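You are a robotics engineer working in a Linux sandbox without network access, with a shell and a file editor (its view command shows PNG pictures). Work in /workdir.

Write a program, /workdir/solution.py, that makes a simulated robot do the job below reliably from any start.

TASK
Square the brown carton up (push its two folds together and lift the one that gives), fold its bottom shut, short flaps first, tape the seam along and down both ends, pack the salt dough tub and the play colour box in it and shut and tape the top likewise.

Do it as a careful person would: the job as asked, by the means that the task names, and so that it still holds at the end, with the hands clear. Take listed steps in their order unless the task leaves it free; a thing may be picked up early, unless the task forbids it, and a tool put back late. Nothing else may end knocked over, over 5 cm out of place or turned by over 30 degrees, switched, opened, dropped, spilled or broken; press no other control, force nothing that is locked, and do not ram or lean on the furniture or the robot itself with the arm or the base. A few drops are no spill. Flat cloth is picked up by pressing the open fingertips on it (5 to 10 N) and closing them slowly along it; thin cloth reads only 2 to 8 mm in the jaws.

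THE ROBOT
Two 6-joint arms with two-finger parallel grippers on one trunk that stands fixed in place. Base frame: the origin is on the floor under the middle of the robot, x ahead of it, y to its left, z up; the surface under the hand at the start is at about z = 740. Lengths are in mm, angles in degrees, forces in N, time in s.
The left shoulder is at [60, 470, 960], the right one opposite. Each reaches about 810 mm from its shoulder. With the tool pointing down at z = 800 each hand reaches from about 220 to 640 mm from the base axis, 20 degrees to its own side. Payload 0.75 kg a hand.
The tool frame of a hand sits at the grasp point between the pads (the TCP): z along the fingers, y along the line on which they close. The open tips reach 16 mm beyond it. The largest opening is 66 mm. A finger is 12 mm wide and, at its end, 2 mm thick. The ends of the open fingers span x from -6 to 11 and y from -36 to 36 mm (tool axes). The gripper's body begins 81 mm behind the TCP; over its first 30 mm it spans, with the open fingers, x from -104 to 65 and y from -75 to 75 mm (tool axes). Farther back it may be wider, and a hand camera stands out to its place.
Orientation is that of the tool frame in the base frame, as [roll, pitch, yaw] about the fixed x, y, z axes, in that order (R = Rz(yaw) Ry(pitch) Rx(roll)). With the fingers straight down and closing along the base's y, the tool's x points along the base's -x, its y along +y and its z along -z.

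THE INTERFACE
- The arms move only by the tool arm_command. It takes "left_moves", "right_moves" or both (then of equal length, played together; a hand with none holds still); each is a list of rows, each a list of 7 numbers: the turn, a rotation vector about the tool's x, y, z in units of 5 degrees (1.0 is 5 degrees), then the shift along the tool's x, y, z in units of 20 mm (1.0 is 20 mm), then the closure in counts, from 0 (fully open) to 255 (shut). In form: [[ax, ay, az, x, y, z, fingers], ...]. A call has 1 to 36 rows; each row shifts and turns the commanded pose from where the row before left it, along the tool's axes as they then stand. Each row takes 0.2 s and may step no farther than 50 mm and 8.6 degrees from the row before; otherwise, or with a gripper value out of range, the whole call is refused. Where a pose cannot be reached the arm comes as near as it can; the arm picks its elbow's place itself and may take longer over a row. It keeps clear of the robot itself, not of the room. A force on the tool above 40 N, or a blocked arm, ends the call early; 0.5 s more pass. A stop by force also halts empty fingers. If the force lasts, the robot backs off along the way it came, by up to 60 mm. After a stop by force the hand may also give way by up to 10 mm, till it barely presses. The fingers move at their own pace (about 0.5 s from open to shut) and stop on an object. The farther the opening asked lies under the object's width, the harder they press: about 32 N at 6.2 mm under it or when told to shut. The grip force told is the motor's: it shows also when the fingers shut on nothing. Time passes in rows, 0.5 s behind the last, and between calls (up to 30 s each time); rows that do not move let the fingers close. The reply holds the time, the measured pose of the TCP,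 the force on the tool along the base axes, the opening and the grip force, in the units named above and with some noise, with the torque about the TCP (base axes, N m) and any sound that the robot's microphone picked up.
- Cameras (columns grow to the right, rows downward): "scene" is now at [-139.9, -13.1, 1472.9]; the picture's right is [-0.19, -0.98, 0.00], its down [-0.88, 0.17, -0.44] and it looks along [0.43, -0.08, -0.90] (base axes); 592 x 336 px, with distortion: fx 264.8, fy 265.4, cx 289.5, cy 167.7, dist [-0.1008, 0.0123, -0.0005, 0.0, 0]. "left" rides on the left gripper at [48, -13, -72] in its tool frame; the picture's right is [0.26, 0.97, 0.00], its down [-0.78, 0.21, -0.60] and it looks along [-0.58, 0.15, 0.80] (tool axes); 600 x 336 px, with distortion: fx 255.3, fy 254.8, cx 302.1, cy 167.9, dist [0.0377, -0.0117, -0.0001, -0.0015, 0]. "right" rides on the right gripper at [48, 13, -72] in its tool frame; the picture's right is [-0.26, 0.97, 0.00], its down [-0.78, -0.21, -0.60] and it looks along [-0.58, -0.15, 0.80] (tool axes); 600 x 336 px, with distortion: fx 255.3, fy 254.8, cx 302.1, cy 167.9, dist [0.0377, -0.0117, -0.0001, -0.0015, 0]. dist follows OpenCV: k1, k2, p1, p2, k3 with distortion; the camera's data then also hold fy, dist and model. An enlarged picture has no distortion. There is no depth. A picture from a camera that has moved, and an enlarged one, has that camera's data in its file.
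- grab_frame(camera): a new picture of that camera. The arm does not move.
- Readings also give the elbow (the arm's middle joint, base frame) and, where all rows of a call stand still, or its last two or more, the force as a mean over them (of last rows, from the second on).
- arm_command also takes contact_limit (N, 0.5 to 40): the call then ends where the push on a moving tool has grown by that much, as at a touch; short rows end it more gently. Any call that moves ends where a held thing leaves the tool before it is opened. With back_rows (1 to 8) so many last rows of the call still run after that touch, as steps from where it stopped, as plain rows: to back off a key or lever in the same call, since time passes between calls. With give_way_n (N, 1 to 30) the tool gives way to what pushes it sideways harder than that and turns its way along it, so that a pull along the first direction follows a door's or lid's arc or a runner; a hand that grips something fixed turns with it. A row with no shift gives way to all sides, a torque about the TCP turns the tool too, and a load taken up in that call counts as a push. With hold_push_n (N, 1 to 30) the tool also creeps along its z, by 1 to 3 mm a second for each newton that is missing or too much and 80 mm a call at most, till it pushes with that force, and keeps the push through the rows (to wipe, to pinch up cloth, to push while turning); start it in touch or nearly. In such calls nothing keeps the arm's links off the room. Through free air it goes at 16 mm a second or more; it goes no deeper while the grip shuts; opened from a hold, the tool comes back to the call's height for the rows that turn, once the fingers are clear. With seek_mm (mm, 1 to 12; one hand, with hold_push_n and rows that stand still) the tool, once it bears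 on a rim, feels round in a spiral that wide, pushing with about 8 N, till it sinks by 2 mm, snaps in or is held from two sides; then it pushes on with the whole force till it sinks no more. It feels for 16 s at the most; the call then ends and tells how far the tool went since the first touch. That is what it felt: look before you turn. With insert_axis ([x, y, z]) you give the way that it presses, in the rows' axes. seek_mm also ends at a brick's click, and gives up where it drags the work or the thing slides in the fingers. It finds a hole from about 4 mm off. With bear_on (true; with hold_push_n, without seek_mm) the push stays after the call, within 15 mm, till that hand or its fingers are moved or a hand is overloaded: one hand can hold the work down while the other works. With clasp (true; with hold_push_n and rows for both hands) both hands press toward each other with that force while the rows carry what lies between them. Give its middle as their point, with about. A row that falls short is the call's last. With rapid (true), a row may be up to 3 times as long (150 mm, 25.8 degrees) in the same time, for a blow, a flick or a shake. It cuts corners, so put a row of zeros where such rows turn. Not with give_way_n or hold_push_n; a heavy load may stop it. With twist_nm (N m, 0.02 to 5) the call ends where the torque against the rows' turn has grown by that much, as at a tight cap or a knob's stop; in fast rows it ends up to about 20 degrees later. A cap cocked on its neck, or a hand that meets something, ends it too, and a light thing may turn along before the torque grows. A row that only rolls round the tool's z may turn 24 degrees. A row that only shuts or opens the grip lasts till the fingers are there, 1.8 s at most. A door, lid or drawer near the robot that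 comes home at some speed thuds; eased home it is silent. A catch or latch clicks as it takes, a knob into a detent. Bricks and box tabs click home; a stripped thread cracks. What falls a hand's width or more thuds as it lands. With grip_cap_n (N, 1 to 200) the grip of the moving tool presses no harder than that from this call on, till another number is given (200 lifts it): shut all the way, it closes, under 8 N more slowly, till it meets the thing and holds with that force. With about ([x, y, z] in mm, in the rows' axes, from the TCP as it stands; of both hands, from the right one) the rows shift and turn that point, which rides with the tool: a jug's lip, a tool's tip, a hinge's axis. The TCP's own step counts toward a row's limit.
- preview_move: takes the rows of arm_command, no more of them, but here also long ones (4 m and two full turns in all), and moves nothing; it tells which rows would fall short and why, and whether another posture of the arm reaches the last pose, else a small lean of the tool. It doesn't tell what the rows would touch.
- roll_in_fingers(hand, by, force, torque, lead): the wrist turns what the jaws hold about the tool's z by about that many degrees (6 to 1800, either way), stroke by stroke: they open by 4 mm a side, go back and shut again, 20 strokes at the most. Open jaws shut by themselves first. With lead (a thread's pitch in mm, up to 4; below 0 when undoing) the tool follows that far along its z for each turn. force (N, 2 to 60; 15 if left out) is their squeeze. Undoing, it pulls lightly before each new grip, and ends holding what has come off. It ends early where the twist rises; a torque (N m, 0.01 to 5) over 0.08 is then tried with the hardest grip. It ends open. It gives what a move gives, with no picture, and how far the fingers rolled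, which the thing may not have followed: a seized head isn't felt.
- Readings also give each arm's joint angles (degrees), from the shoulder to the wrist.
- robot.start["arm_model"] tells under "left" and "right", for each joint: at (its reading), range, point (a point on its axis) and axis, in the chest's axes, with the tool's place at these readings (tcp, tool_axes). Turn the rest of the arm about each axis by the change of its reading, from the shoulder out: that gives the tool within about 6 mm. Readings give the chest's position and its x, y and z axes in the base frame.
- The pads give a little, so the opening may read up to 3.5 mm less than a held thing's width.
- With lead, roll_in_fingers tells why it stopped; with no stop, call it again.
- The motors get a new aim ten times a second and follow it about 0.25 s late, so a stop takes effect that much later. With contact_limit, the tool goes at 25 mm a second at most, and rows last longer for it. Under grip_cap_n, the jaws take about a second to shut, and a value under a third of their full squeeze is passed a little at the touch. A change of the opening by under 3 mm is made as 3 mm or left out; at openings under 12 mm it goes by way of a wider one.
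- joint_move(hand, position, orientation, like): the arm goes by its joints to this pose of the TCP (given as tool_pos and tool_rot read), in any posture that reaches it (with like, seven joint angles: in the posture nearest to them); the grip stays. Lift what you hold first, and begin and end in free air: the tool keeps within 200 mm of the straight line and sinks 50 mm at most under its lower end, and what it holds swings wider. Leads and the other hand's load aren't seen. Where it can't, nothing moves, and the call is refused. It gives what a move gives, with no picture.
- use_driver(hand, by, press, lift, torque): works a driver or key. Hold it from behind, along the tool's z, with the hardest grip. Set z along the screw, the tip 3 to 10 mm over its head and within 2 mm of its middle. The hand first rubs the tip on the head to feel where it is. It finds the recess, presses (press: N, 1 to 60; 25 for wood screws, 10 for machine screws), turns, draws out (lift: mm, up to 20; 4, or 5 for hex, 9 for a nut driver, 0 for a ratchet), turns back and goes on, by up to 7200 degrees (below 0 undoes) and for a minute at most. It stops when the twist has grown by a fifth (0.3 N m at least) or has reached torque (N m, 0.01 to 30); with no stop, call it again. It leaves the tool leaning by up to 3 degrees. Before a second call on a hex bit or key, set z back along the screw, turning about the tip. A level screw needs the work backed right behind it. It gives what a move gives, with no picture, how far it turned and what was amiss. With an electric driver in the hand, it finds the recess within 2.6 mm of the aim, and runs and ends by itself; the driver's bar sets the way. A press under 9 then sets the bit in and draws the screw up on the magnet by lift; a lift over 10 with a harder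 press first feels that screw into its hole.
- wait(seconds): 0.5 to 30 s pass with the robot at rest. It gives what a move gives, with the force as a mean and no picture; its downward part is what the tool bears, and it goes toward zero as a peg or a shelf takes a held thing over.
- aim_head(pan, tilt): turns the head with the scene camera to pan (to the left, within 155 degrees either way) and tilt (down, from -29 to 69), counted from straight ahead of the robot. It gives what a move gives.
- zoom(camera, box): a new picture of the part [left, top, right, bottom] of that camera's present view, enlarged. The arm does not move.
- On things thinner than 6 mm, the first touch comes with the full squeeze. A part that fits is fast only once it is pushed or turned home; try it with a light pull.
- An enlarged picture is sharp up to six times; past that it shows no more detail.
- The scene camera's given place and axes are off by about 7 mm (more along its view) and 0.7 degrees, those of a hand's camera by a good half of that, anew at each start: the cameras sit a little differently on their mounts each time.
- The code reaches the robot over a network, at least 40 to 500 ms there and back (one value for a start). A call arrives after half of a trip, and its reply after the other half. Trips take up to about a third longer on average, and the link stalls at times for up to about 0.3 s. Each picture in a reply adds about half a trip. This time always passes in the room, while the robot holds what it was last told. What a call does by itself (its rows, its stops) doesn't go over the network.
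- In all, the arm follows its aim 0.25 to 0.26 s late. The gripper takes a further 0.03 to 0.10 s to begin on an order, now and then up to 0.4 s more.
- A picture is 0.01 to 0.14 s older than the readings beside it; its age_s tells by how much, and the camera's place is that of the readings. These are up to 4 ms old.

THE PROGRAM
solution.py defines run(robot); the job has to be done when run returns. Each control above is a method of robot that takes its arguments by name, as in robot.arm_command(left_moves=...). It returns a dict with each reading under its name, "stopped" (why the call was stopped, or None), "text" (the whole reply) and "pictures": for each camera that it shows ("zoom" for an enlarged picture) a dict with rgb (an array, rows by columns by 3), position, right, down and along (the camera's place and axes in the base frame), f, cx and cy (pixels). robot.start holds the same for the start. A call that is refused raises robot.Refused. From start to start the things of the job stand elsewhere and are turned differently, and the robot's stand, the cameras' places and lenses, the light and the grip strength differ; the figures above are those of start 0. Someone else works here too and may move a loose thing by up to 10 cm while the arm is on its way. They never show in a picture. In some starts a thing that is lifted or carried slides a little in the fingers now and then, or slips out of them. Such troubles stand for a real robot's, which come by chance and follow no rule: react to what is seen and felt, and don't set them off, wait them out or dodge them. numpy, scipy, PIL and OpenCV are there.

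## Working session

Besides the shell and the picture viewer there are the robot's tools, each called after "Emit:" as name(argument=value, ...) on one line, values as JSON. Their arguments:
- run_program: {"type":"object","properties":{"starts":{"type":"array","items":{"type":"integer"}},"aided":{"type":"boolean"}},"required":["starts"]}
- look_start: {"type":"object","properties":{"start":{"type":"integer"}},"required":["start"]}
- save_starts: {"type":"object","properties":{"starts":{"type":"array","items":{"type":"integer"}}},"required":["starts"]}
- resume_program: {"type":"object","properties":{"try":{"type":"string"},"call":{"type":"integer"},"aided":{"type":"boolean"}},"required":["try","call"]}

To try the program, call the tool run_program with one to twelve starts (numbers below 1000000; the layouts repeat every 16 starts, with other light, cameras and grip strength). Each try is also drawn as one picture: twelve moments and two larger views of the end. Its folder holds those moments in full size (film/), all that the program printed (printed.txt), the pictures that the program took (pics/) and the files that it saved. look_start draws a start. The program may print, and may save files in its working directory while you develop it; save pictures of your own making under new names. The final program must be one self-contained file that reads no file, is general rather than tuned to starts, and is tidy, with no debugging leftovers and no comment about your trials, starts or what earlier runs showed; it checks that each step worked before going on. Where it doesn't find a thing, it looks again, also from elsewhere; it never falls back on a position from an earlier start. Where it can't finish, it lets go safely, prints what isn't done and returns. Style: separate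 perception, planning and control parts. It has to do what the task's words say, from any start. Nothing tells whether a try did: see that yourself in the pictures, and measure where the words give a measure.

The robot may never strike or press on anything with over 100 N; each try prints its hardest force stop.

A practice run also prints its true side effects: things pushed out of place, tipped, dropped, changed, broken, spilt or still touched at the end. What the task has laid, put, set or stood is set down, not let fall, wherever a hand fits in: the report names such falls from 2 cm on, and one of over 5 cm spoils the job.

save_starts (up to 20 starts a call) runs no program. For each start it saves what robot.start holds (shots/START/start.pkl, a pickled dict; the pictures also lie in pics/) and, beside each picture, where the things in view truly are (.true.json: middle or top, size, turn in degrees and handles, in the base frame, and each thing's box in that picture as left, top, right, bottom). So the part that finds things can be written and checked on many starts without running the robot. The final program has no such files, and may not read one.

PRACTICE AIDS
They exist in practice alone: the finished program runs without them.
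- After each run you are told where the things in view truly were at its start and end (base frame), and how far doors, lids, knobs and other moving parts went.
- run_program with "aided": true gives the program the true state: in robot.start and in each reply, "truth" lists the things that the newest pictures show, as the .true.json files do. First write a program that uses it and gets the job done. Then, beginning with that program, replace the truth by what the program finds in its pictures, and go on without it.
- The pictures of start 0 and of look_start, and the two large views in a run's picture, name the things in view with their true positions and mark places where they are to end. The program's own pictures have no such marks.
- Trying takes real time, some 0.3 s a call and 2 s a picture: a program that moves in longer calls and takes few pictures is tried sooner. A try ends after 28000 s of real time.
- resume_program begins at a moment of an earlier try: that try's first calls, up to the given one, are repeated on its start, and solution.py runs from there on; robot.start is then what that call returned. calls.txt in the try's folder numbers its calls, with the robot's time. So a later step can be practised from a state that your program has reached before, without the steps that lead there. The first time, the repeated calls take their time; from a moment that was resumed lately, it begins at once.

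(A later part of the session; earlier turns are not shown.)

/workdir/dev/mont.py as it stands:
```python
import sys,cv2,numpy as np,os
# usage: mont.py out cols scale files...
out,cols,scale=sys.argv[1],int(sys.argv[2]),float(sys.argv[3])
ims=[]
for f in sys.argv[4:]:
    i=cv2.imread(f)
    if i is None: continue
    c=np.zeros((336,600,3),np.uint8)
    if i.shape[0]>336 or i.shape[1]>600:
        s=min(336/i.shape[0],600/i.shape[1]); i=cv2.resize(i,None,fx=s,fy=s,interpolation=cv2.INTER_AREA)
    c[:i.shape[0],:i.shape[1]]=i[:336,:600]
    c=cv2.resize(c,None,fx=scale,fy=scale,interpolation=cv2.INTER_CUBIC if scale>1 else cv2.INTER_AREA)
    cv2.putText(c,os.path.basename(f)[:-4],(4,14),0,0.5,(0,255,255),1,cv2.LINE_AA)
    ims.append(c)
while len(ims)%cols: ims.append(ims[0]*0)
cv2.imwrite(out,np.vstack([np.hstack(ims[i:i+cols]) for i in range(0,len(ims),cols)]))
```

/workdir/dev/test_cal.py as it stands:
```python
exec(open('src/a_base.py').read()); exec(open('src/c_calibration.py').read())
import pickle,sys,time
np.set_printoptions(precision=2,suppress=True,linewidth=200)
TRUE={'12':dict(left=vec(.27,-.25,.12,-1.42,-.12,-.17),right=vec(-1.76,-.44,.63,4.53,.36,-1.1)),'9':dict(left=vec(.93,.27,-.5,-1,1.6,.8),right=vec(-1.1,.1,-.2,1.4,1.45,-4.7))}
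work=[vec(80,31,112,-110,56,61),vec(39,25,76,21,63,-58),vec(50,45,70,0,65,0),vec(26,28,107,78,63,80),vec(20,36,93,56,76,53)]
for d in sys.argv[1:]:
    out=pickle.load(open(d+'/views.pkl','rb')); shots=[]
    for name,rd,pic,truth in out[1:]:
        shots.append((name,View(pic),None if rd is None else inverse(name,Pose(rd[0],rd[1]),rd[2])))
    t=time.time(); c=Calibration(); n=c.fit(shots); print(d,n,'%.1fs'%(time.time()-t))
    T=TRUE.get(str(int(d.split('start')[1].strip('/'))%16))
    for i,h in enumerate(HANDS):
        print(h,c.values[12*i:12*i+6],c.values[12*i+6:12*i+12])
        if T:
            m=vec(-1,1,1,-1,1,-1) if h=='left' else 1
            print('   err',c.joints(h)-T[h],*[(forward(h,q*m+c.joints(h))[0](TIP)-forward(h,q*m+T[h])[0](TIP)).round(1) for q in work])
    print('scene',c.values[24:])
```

```bash
cd /workdir; python3 dev/mont.py view/m.png 3 0.8 runs/071_start{0,1,2,4,5,6}/full.png; python3 dev/test_cal.py runs/071_start{0,1,2,3,4,5,6,7} 2>&1 | cut -c1-170
```

```text
runs/071_start0 [398  34 220  48 339 306 459 239 448 299 193 293 154 322 335 357 341 320 304 310] 14.6s
left [-1.65 -0.06  0.01  3.36  0.79  4.12] [ 2.69  0.52  3.01 -0.11 -0.24  0.01]
right [-0.22 -0.07 -0.02 -0.13  2.77 -0.43] [ 2.92 -0.32  8.16 -0.37  0.1  -0.28]
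scene [ -7.3    2.31 -25.89   0.4    1.01   0.5 ]
runs/071_start1 [346  45 184  64 333 380 486 291 428 345 331 319 221 333 395 365 349 323 293 337] 16.3s
left [ 0.21  0.3   0.52 -1.31 -0.17 -3.36] [-1.91  4.38  5.78  0.24  0.03 -0.09]
right [-0.26  0.48  0.13  0.45  1.17  3.11] [ 2.57  0.    1.24 -0.1   0.36  0.29]
scene [-5.92  2.36 -4.46 -0.53 -0.01 -0.16]
runs/071_start2 [244  29 166  46 318 341 474 254 460 284 222 309 164 306 289 317 306 316 255 359] 14.2s
left [ 0.1  -0.18 -0.09  1.28  1.01  1.08] [ 1.19 -2.68  4.78 -0.25 -0.07  0.  ]
right [ 0.19 -0.23 -0.14  1.1  -1.27 -2.01] [-0.5  -1.24  3.37  0.39 -0.26 -0.19]
scene [2.06 5.35 2.13 0.34 0.15 0.05]
runs/071_start3 [368  39 208  42 263 370 445 341 425 390 336 406 188 350 452 369 421 376 307 379] 16.8s
left [ 2.06  0.37 -0.17 -6.09  0.08 -0.74] [-0.61 -1.13  3.9  -0.09 -0.31 -0.11]
right [ 0.62  0.2   0.27 -2.   -0.01  2.34] [-6.17  3.42  8.75  0.56  0.22  0.11]
scene [14.01 -0.61  2.8  -0.78  0.09  0.41]
runs/071_start4 [333  45 203  57 247 309 406 265 390 268 214 281 171 207 258 256 295 218 222 295] 13.3s
left [ 0.92 -0.22  0.99 -0.4   3.48  1.7 ] [ 4.57 -2.77  3.53 -0.22 -0.22 -0.17]
right [ 0.26  0.62 -0.34  2.65 -0.63 -2.41] [ 1.47  2.32  8.87 -0.12  0.06 -0.09]
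scene [ 3.65  1.13 10.85 -0.02 -0.57 -0.95]
runs/071_start5 [482  67 281  82 261 249 426 218 404 234 247 235 277 389 410 272 380 311 291 294] 13.7s
left [-0.9  -0.02 -0.37  3.    1.42  2.49] [ 3.67 -0.99 -2.76 -0.51 -0.11  0.01]
right [ 0.8  -0.13 -0.31 -1.55  0.09 -3.78] [ 0.14  2.36 -1.47  0.14 -0.2  -0.33]
scene [  0.16   6.64 -14.6   -0.01  -0.03  -0.77]
runs/071_start6 [238  19 154  36 248 292 368 188 330 256 203 209 200 345 352 307 358 325 230 316] 11.5s
left [ 1.14 -0.01  0.2  -2.21 -0.4   1.87] [0.46 1.97 0.83 0.23 0.33 0.28]
right [ 1.13  0.18  0.07 -2.31 -1.96 -2.94] [ 5.88 -2.2  -0.6   0.04  0.21  0.09]
scene [ 5.32 -6.97 12.81 -0.32  0.1  -0.14]
runs/071_start7 [248  89 193  20 257 314 404 360 396 346 254 360  84 188 215 196 230 216 191 229] 10.5s
left [ 0.23 -0.43  0.06 -2.89 -1.65 -2.72] [-0.87  0.88 -6.67 -0.05  0.26  0.12]
right [-0.74 -0.1  -0.09 -0.29  2.07 -1.77] [ 0.05  1.94 -3.31 -0.04  0.26  0.17]
scene [3.84 4.62 3.34 0.01 1.46 0.98]
```

View /workdir/view/m.png

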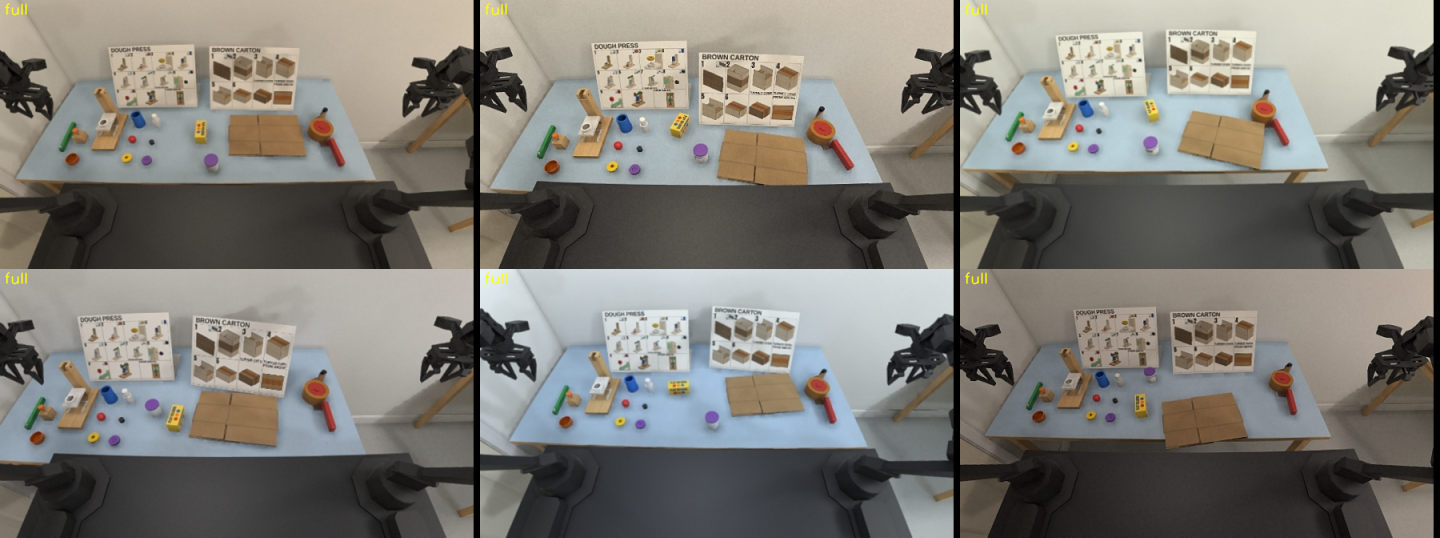

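```bash
cd /workdir; echo ------; cat src/a_base.py; echo ------; cat src/b_control.py
```

```text
------
"""Square up a flat carton, shut and tape its bottom, pack it, shut and tape its top."""
from itertools import combinations

import cv2
import numpy as np
from scipy.optimize import least_squares
from scipy.sparse import coo_matrix
from scipy.sparse.csgraph import connected_components
from scipy.spatial.transform import Rotation

# ======================================================================== geometry

X, Y, Z = np.eye(3)
HANDS = ('left', 'right')


class Failed(Exception):
    """A step did not work and cannot be made good."""


def vec(*values):
    return np.array(values, float)


def unit(v):
    v = np.asarray(v, float)
    return v / np.linalg.norm(v)


def sind(a):
    return np.sin(np.radians(a))


def cosd(a):
    return np.cos(np.radians(a))


def wrap(angle, period=360.0):
    return (angle + period / 2) % period - period / 2


def turn(rotvec):
    """Rotation matrix of a rotation vector given in degrees."""
    return Rotation.from_rotvec(np.radians(np.asarray(rotvec, float))).as_matrix()


def rotvec(R):
    return np.degrees(Rotation.from_matrix(R).as_rotvec())


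def frame(z, y):
    """Orientation whose z axis is z and whose y axis is as near to y as can be."""
    z = unit(z)
    y = unit(np.asarray(y, float) - z * np.dot(y, z))
    return np.column_stack([np.cross(y, z), y, z])


class Pose:
    """A rigid placement: position p in mm and orientation R."""

    def __init__(self, p=(0, 0, 0), R=np.eye(3)):
        self.p, self.R = np.array(p, float), np.array(R, float)

    def __call__(self, *local):
        return self.p + self.R @ np.ravel(local)

    def __mul__(self, other):
        return Pose(self(other.p), self.R @ other.R)

    def __add__(self, shift):
        return Pose(self.p + np.asarray(shift, float), self.R)

    def __sub__(self, shift):
        return self + -np.asarray(shift, float)

    def inverse(self):
        return Pose(-self.R.T @ self.p, self.R.T)

    def turned(self, rotation, centre):
        R = turn(rotation)
        return Pose(centre + R @ (self.p - centre), R @ self.R)

    def toward(self, other, share):
        return Pose(self.p + (other.p - self.p) * share,
                    self.R @ turn(rotvec(self.R.T @ other.R) * share))


DOWN = frame(-Z, Y)
TIP = vec(0, 0, 16)


def at(point, R, local=TIP):
    """The tool pose that puts a point of the tool at a point of the room."""
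    return Pose(np.asarray(point, float) - R @ np.asarray(local, float), R)


# ======================================================================== arm model

SHOULDER = {'left': vec(60, 470, 960), 'right': vec(60, -470, 960)}
UPPER_ARM, FOREARM, HAND, ELBOW_BEND = 305.9, 300.0, 199.7, 11.23
JOINT_LOW = vec(-175, -104, 2, -175, -105, -175)
JOINT_HIGH = vec(175, 70, 178, 175, 126, 175)
STIFFNESS = vec(85, 300, 250, 200, 200, 15) * np.pi / 180
PLAY_FIXED, PLAY_PER_LEVER = vec(0.32, 0.19, 0.55, 0.2, 0.15, 0.36), vec(0, 1.55, 0, 0, 0, 0)
SAG_PER_LEVER = vec(0, 3.05, 2.0, 4.8, 2.0, 0)
MASS_SHARES = np.array([[0, 0.35, 0, 0, 0, 0], [0, 0.25, 0.5, 0, 0, 0], [0, 0.4, 0.5, 1, 1, 0]])


def about_z(a):
    c, s = cosd(a), sind(a)
    return np.array([[c, -s, 0], [s, c, 0], [0, 0, 1]])


def about_y(a):
    c, s = cosd(a), sind(a)
    return np.array([[c, 0, s], [0, 1, 0], [-s, 0, c]])


def forward(hand, q):
    """Tool pose, joint axes and a point on each axis at the joint angles q."""
    waist = about_z(q[0])
    upper = waist @ about_y(q[1])
    fore = upper @ about_y(q[2])
    rolled = fore @ about_z(q[3])
    pitched = rolled @ about_y(q[4])
    tool = pitched @ about_z(q[5])
    base = SHOULDER[hand]
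    elbow = base + upper @ vec(sind(ELBOW_BEND), 0, cosd(ELBOW_BEND)) * UPPER_ARM
    wrist = elbow + fore[:, 2] * FOREARM
    axes = np.array([Z, waist[:, 1], waist[:, 1], fore[:, 2], rolled[:, 1], tool[:, 2]])
    return Pose(wrist + tool[:, 2] * HAND, tool), axes, np.array([base, base, elbow, wrist, wrist, wrist])


def inverse(hand, pose, near=None):
    """Joint angles for a tool pose, in the wrist posture nearest to near; None if out of reach."""
    w = pose.p - pose.R[:, 2] * HAND - SHOULDER[hand]
    cos_elbow = (w @ w - UPPER_ARM ** 2 - FOREARM ** 2) / (2 * UPPER_ARM * FOREARM)
    if abs(cos_elbow) > 1:
        return None
    elbow = np.degrees(np.arccos(cos_elbow))
    waist = np.degrees(np.arctan2(w[1], w[0]))
    shoulder = np.degrees(np.arctan2(np.hypot(w[0], w[1]), w[2])
                          - np.arctan2(FOREARM * sind(elbow), UPPER_ARM + FOREARM * cosd(elbow))) - ELBOW_BEND
    M = (about_z(waist) @ about_y(shoulder + elbow + ELBOW_BEND)).T @ pose.R
    roll, pitch, spin = np.degrees([np.arctan2(M[1, 2], M[0, 2]), np.arccos(np.clip(M[2, 2], -1, 1)),
                                    np.arctan2(M[2, 1], -M[2, 0])])
    q = vec(waist, shoulder, elbow + ELBOW_BEND, roll, pitch, spin)
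    if near is None:
        return q
    flipped = vec(*q[:3], wrap(roll + 180), -pitch, wrap(spin + 180))
    return min((q, flipped), key=lambda c: np.abs(wrap(c - near)).sum())


def joint_margin(hand, pose, near=None):
    """Degrees left to the nearest joint limit or to the stretched elbow; below zero if out of reach."""
    q = inverse(hand, pose, near)
    if q is None:
        return -99.0
    return min((q - JOINT_LOW).min(), (JOINT_HIGH - q).min(), q[2] - ELBOW_BEND - 8)


def yielding(hand, q, push):
    """How far each joint trails its command: by load when the tool exerts push, and by friction."""
    pose, axes, points = forward(hand, q)
    moment = lambda place, force: np.einsum('ij,ij->i', axes, np.cross((place - points) / 1000, force))
    masses = points[2], points[3], points[3] + pose.R[:, 2] * 100
    lever = sum(share * moment(place, -Z) for share, place in zip(MASS_SHARES, masses))
    return moment(pose.p, push) / STIFFNESS - SAG_PER_LEVER * lever, PLAY_FIXED + PLAY_PER_LEVER * np.abs(lever)
------


# ======================================================================== control

OPEN, SHUT = 0, 255
RESTING_FORCE, SINKING_FORCE = vec(0, 0, -1.7), 4.5


class Arm:
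    """What the program knows of one arm: its aim, its command and the play in its joints."""

    def __init__(self, hand, reading):
        self.hand, self.zero = hand, np.zeros(6)
        self.read(reading)
        self.closure, self.push = OPEN if self.opening > 60 else SHUT, np.zeros(3)
        self.rebase()

    def read(self, reading):
        get = lambda name: np.array(reading[f'{self.hand}_{name}'], float)
        told = Pose(get('tool_pos'), Rotation.from_euler('xyz', get('tool_rot'), degrees=True).as_matrix())
        self.force, self.opening = get('wrist_force'), float(get('opening'))
        mirror = vec(-1, 1, 1, -1, 1, -1) if self.hand == 'left' else 1
        self.q = get('joint angles')[[0, 1, 3, 4, 5, 6]] * mirror + self.zero
        self.pose = forward(self.hand, self.q)[0] * self.told(self.q).inverse() * told

    def told(self, q):
        """The pose that the motors tell, and must be told, when the joints truly stand at q."""
        return forward(self.hand, q - self.zero)[0]

    def felt_command(self):
        """Where the command must stand, to judge by the measured pose and the motors' force."""
        q = self.measured_joints()
        return self.told(q + yielding(self.hand, q, RESTING_FORCE - self.force)[0])

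    def measured_joints(self):
        q = inverse(self.hand, self.pose, self.q)
        return self.q if q is None else q

    def rebase(self, command=None):
        """Aim at the measured pose, after the robot has set its command by itself."""
        self.aim, self.q_aim, self.trim = self.pose, self.measured_joints(), np.zeros(6)
        self.command = command or self.felt_command()
        lead, friction = yielding(self.hand, self.q_aim, self.push)
        q = inverse(self.hand, self.command, self.q_aim)
        self.play = np.zeros(6) if q is None else np.clip(wrap(q + self.zero - self.q_aim - lead) / friction, -1, 1)

    def row_to(self, aim):
        """One row that brings the tool to aim, allowing for load and friction in the joints."""
        q = inverse(self.hand, aim, self.q_aim)
        if q is None:
            raise Failed(f'the {self.hand} hand cannot reach {aim.p.round()}')
        self.play = np.clip(self.play + wrap(q - self.q_aim) / 0.15, -1, 1)
        self.aim, self.q_aim = aim, q
        lead, friction = yielding(self.hand, q, self.push)
        step = self.command.inverse() * self.told(q + lead + friction * self.play + self.trim)
        shift, spin = step.p, rotvec(step.R)
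        shift = shift * min(1, 49.5 / max(np.linalg.norm(shift), 1e-9))
        spin = spin * min(1, 8.5 / max(np.linalg.norm(spin), 1e-9))
        self.command = self.command * Pose(shift, turn(spin))
        return [*map(float, spin / 5), *map(float, shift / 20), int(self.closure)]

    def point(self, local=TIP):
        return self.pose(local)


class Rig:
    """The robot's two arms and its cameras."""

    def __init__(self, robot):
        self.robot = robot
        self.arms = {hand: Arm(hand, robot.start) for hand in HANDS}
        self.left, self.right = self.arms['left'], self.arms['right']
        self.reply = robot.start

    def call(self, name, **arguments):
        self.reply = getattr(self.robot, name)(**arguments)
        if 'left_tool_pos' in self.reply:
            for arm in self.arms.values():
                arm.read(self.reply)
        return self.reply

    def swing(self, arm, pose):
        """Go to a pose by the joints, through free air."""
        q = inverse(arm.hand, pose)
        if q is None:
            raise Failed(f'the {arm.hand} hand cannot reach {pose.p.round()}')
        command = arm.told(q + yielding(arm.hand, q, arm.push)[0])
        like = q * (vec(-1, 1, 1, -1, 1, -1) if arm.hand == 'left' else 1)
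        self.call('joint_move', hand=arm.hand, position=command.p.tolist(),
                  orientation=Rotation.from_matrix(command.R).as_euler('xyz', degrees=True).tolist(),
                  like=np.insert(like, 2, 0).tolist())
        arm.rebase(None if self.reply['stopped'] else command)

    def move(self, paths, step=30.0, spin=6.0, ease=True, **options):
        """Lead one arm or both through lists of poses, in step with each other. True unless stopped."""
        paths = {arm: [path] if isinstance(path, Pose) else list(path) for arm, path in paths.items()}
        legs = max(len(path) for path in paths.values())
        last = {arm: arm.aim for arm in paths}
        moments = []
        for leg in range(legs):
            goal = {arm: path[min(leg, len(path) - 1)] for arm, path in paths.items()}
            length = max(max(np.linalg.norm(goal[arm].p - last[arm].p) / step,
                             np.linalg.norm(rotvec(last[arm].R.T @ goal[arm].R)) / spin) for arm in paths)
            count = max(1, int(np.ceil(length - 1e-6)))
            shares = list(np.arange(1, count + 1) / count)
            if ease and leg == legs - 1 and length * step / count > 12:
                shares.insert(-1, 1 - 0.2 / count)
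            moments += [{arm: last[arm].toward(goal[arm], share) for arm in paths} for share in shares]
            last = goal
        return all(self.play(moments[i:i + 36], **options) for i in range(0, len(moments), 36))

    def play(self, moments, **options):
        """Send one call's worth of aims, and keep track of the command if the call ends early."""
        arms = list(moments[0])
        trail = {arm: [arm.command] for arm in arms}
        rows = {f'{arm.hand}_moves': [] for arm in arms}
        for moment in moments:
            for arm in arms:
                rows[f'{arm.hand}_moves'].append(arm.row_to(moment[arm]))
                trail[arm].append(arm.command)
        reply = self.call('arm_command', **rows, **options)
        stopped = reply['stopped']
        if stopped and "row's line" in stopped:
            row = min(int(stopped.split('row')[1].split()[0].strip(':;,')), len(moments))
            for arm in arms:
                start, end = trail[arm][row - 1], trail[arm][row]
                way = end.p - start.p
                share = (arm.felt_command().p - start.p) @ way / max(way @ way, 1e-9)
                arm.rebase(Pose(start.p + way * share, start.toward(end, np.clip(share, 0, 1)).R))
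        elif stopped:
            for arm in self.arms.values():
                arm.rebase()
        short = [arm for arm in arms if f'{arm.hand} hand out of reach' in reply['text']]
        for arm in short:
            arm.rebase()
        return not stopped and not short

    def settle(self, *arms, within=1.5, tries=3):
        """Trim the joints till the tool rests where it is aimed."""
        for _ in range(tries):
            off = [arm for arm in arms if np.linalg.norm(arm.point() - arm.aim(TIP)) > within]
            if not off:
                break
            for arm in off:
                error = wrap(arm.q_aim - arm.measured_joints())
                wrong = np.abs(error) > 0.07
                back = wrong & (error * arm.play < 0)
                arm.trim += np.where(wrong, error, 0)
                arm.play = np.where(back, np.sign(error) * 0.7, arm.play)
            self.play([{arm: arm.aim for arm in off}])

    def grip(self, arm, closure, **options):
        arm.closure = closure
        self.call('arm_command', **{f'{arm.hand}_moves': [[0, 0, 0, 0, 0, 0, int(closure)]]}, **options)
        return arm.opening

    def press(self, arm, push):
        """Stand still and exert this force."""
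        arm.push = np.array(push, float)
        return self.move({arm: [arm.aim, arm.aim]})

    def touch(self, arm, depth, force=3.5):
        """Sink by depth at the most, till the tool meets something. True if it did."""
        friction_to_come = max(0.0, SINKING_FORCE - arm.push[2] - arm.force[2])
        return not self.move({arm: arm.aim - depth * Z}, step=4, ease=False, contact_limit=force + friction_to_come)
```

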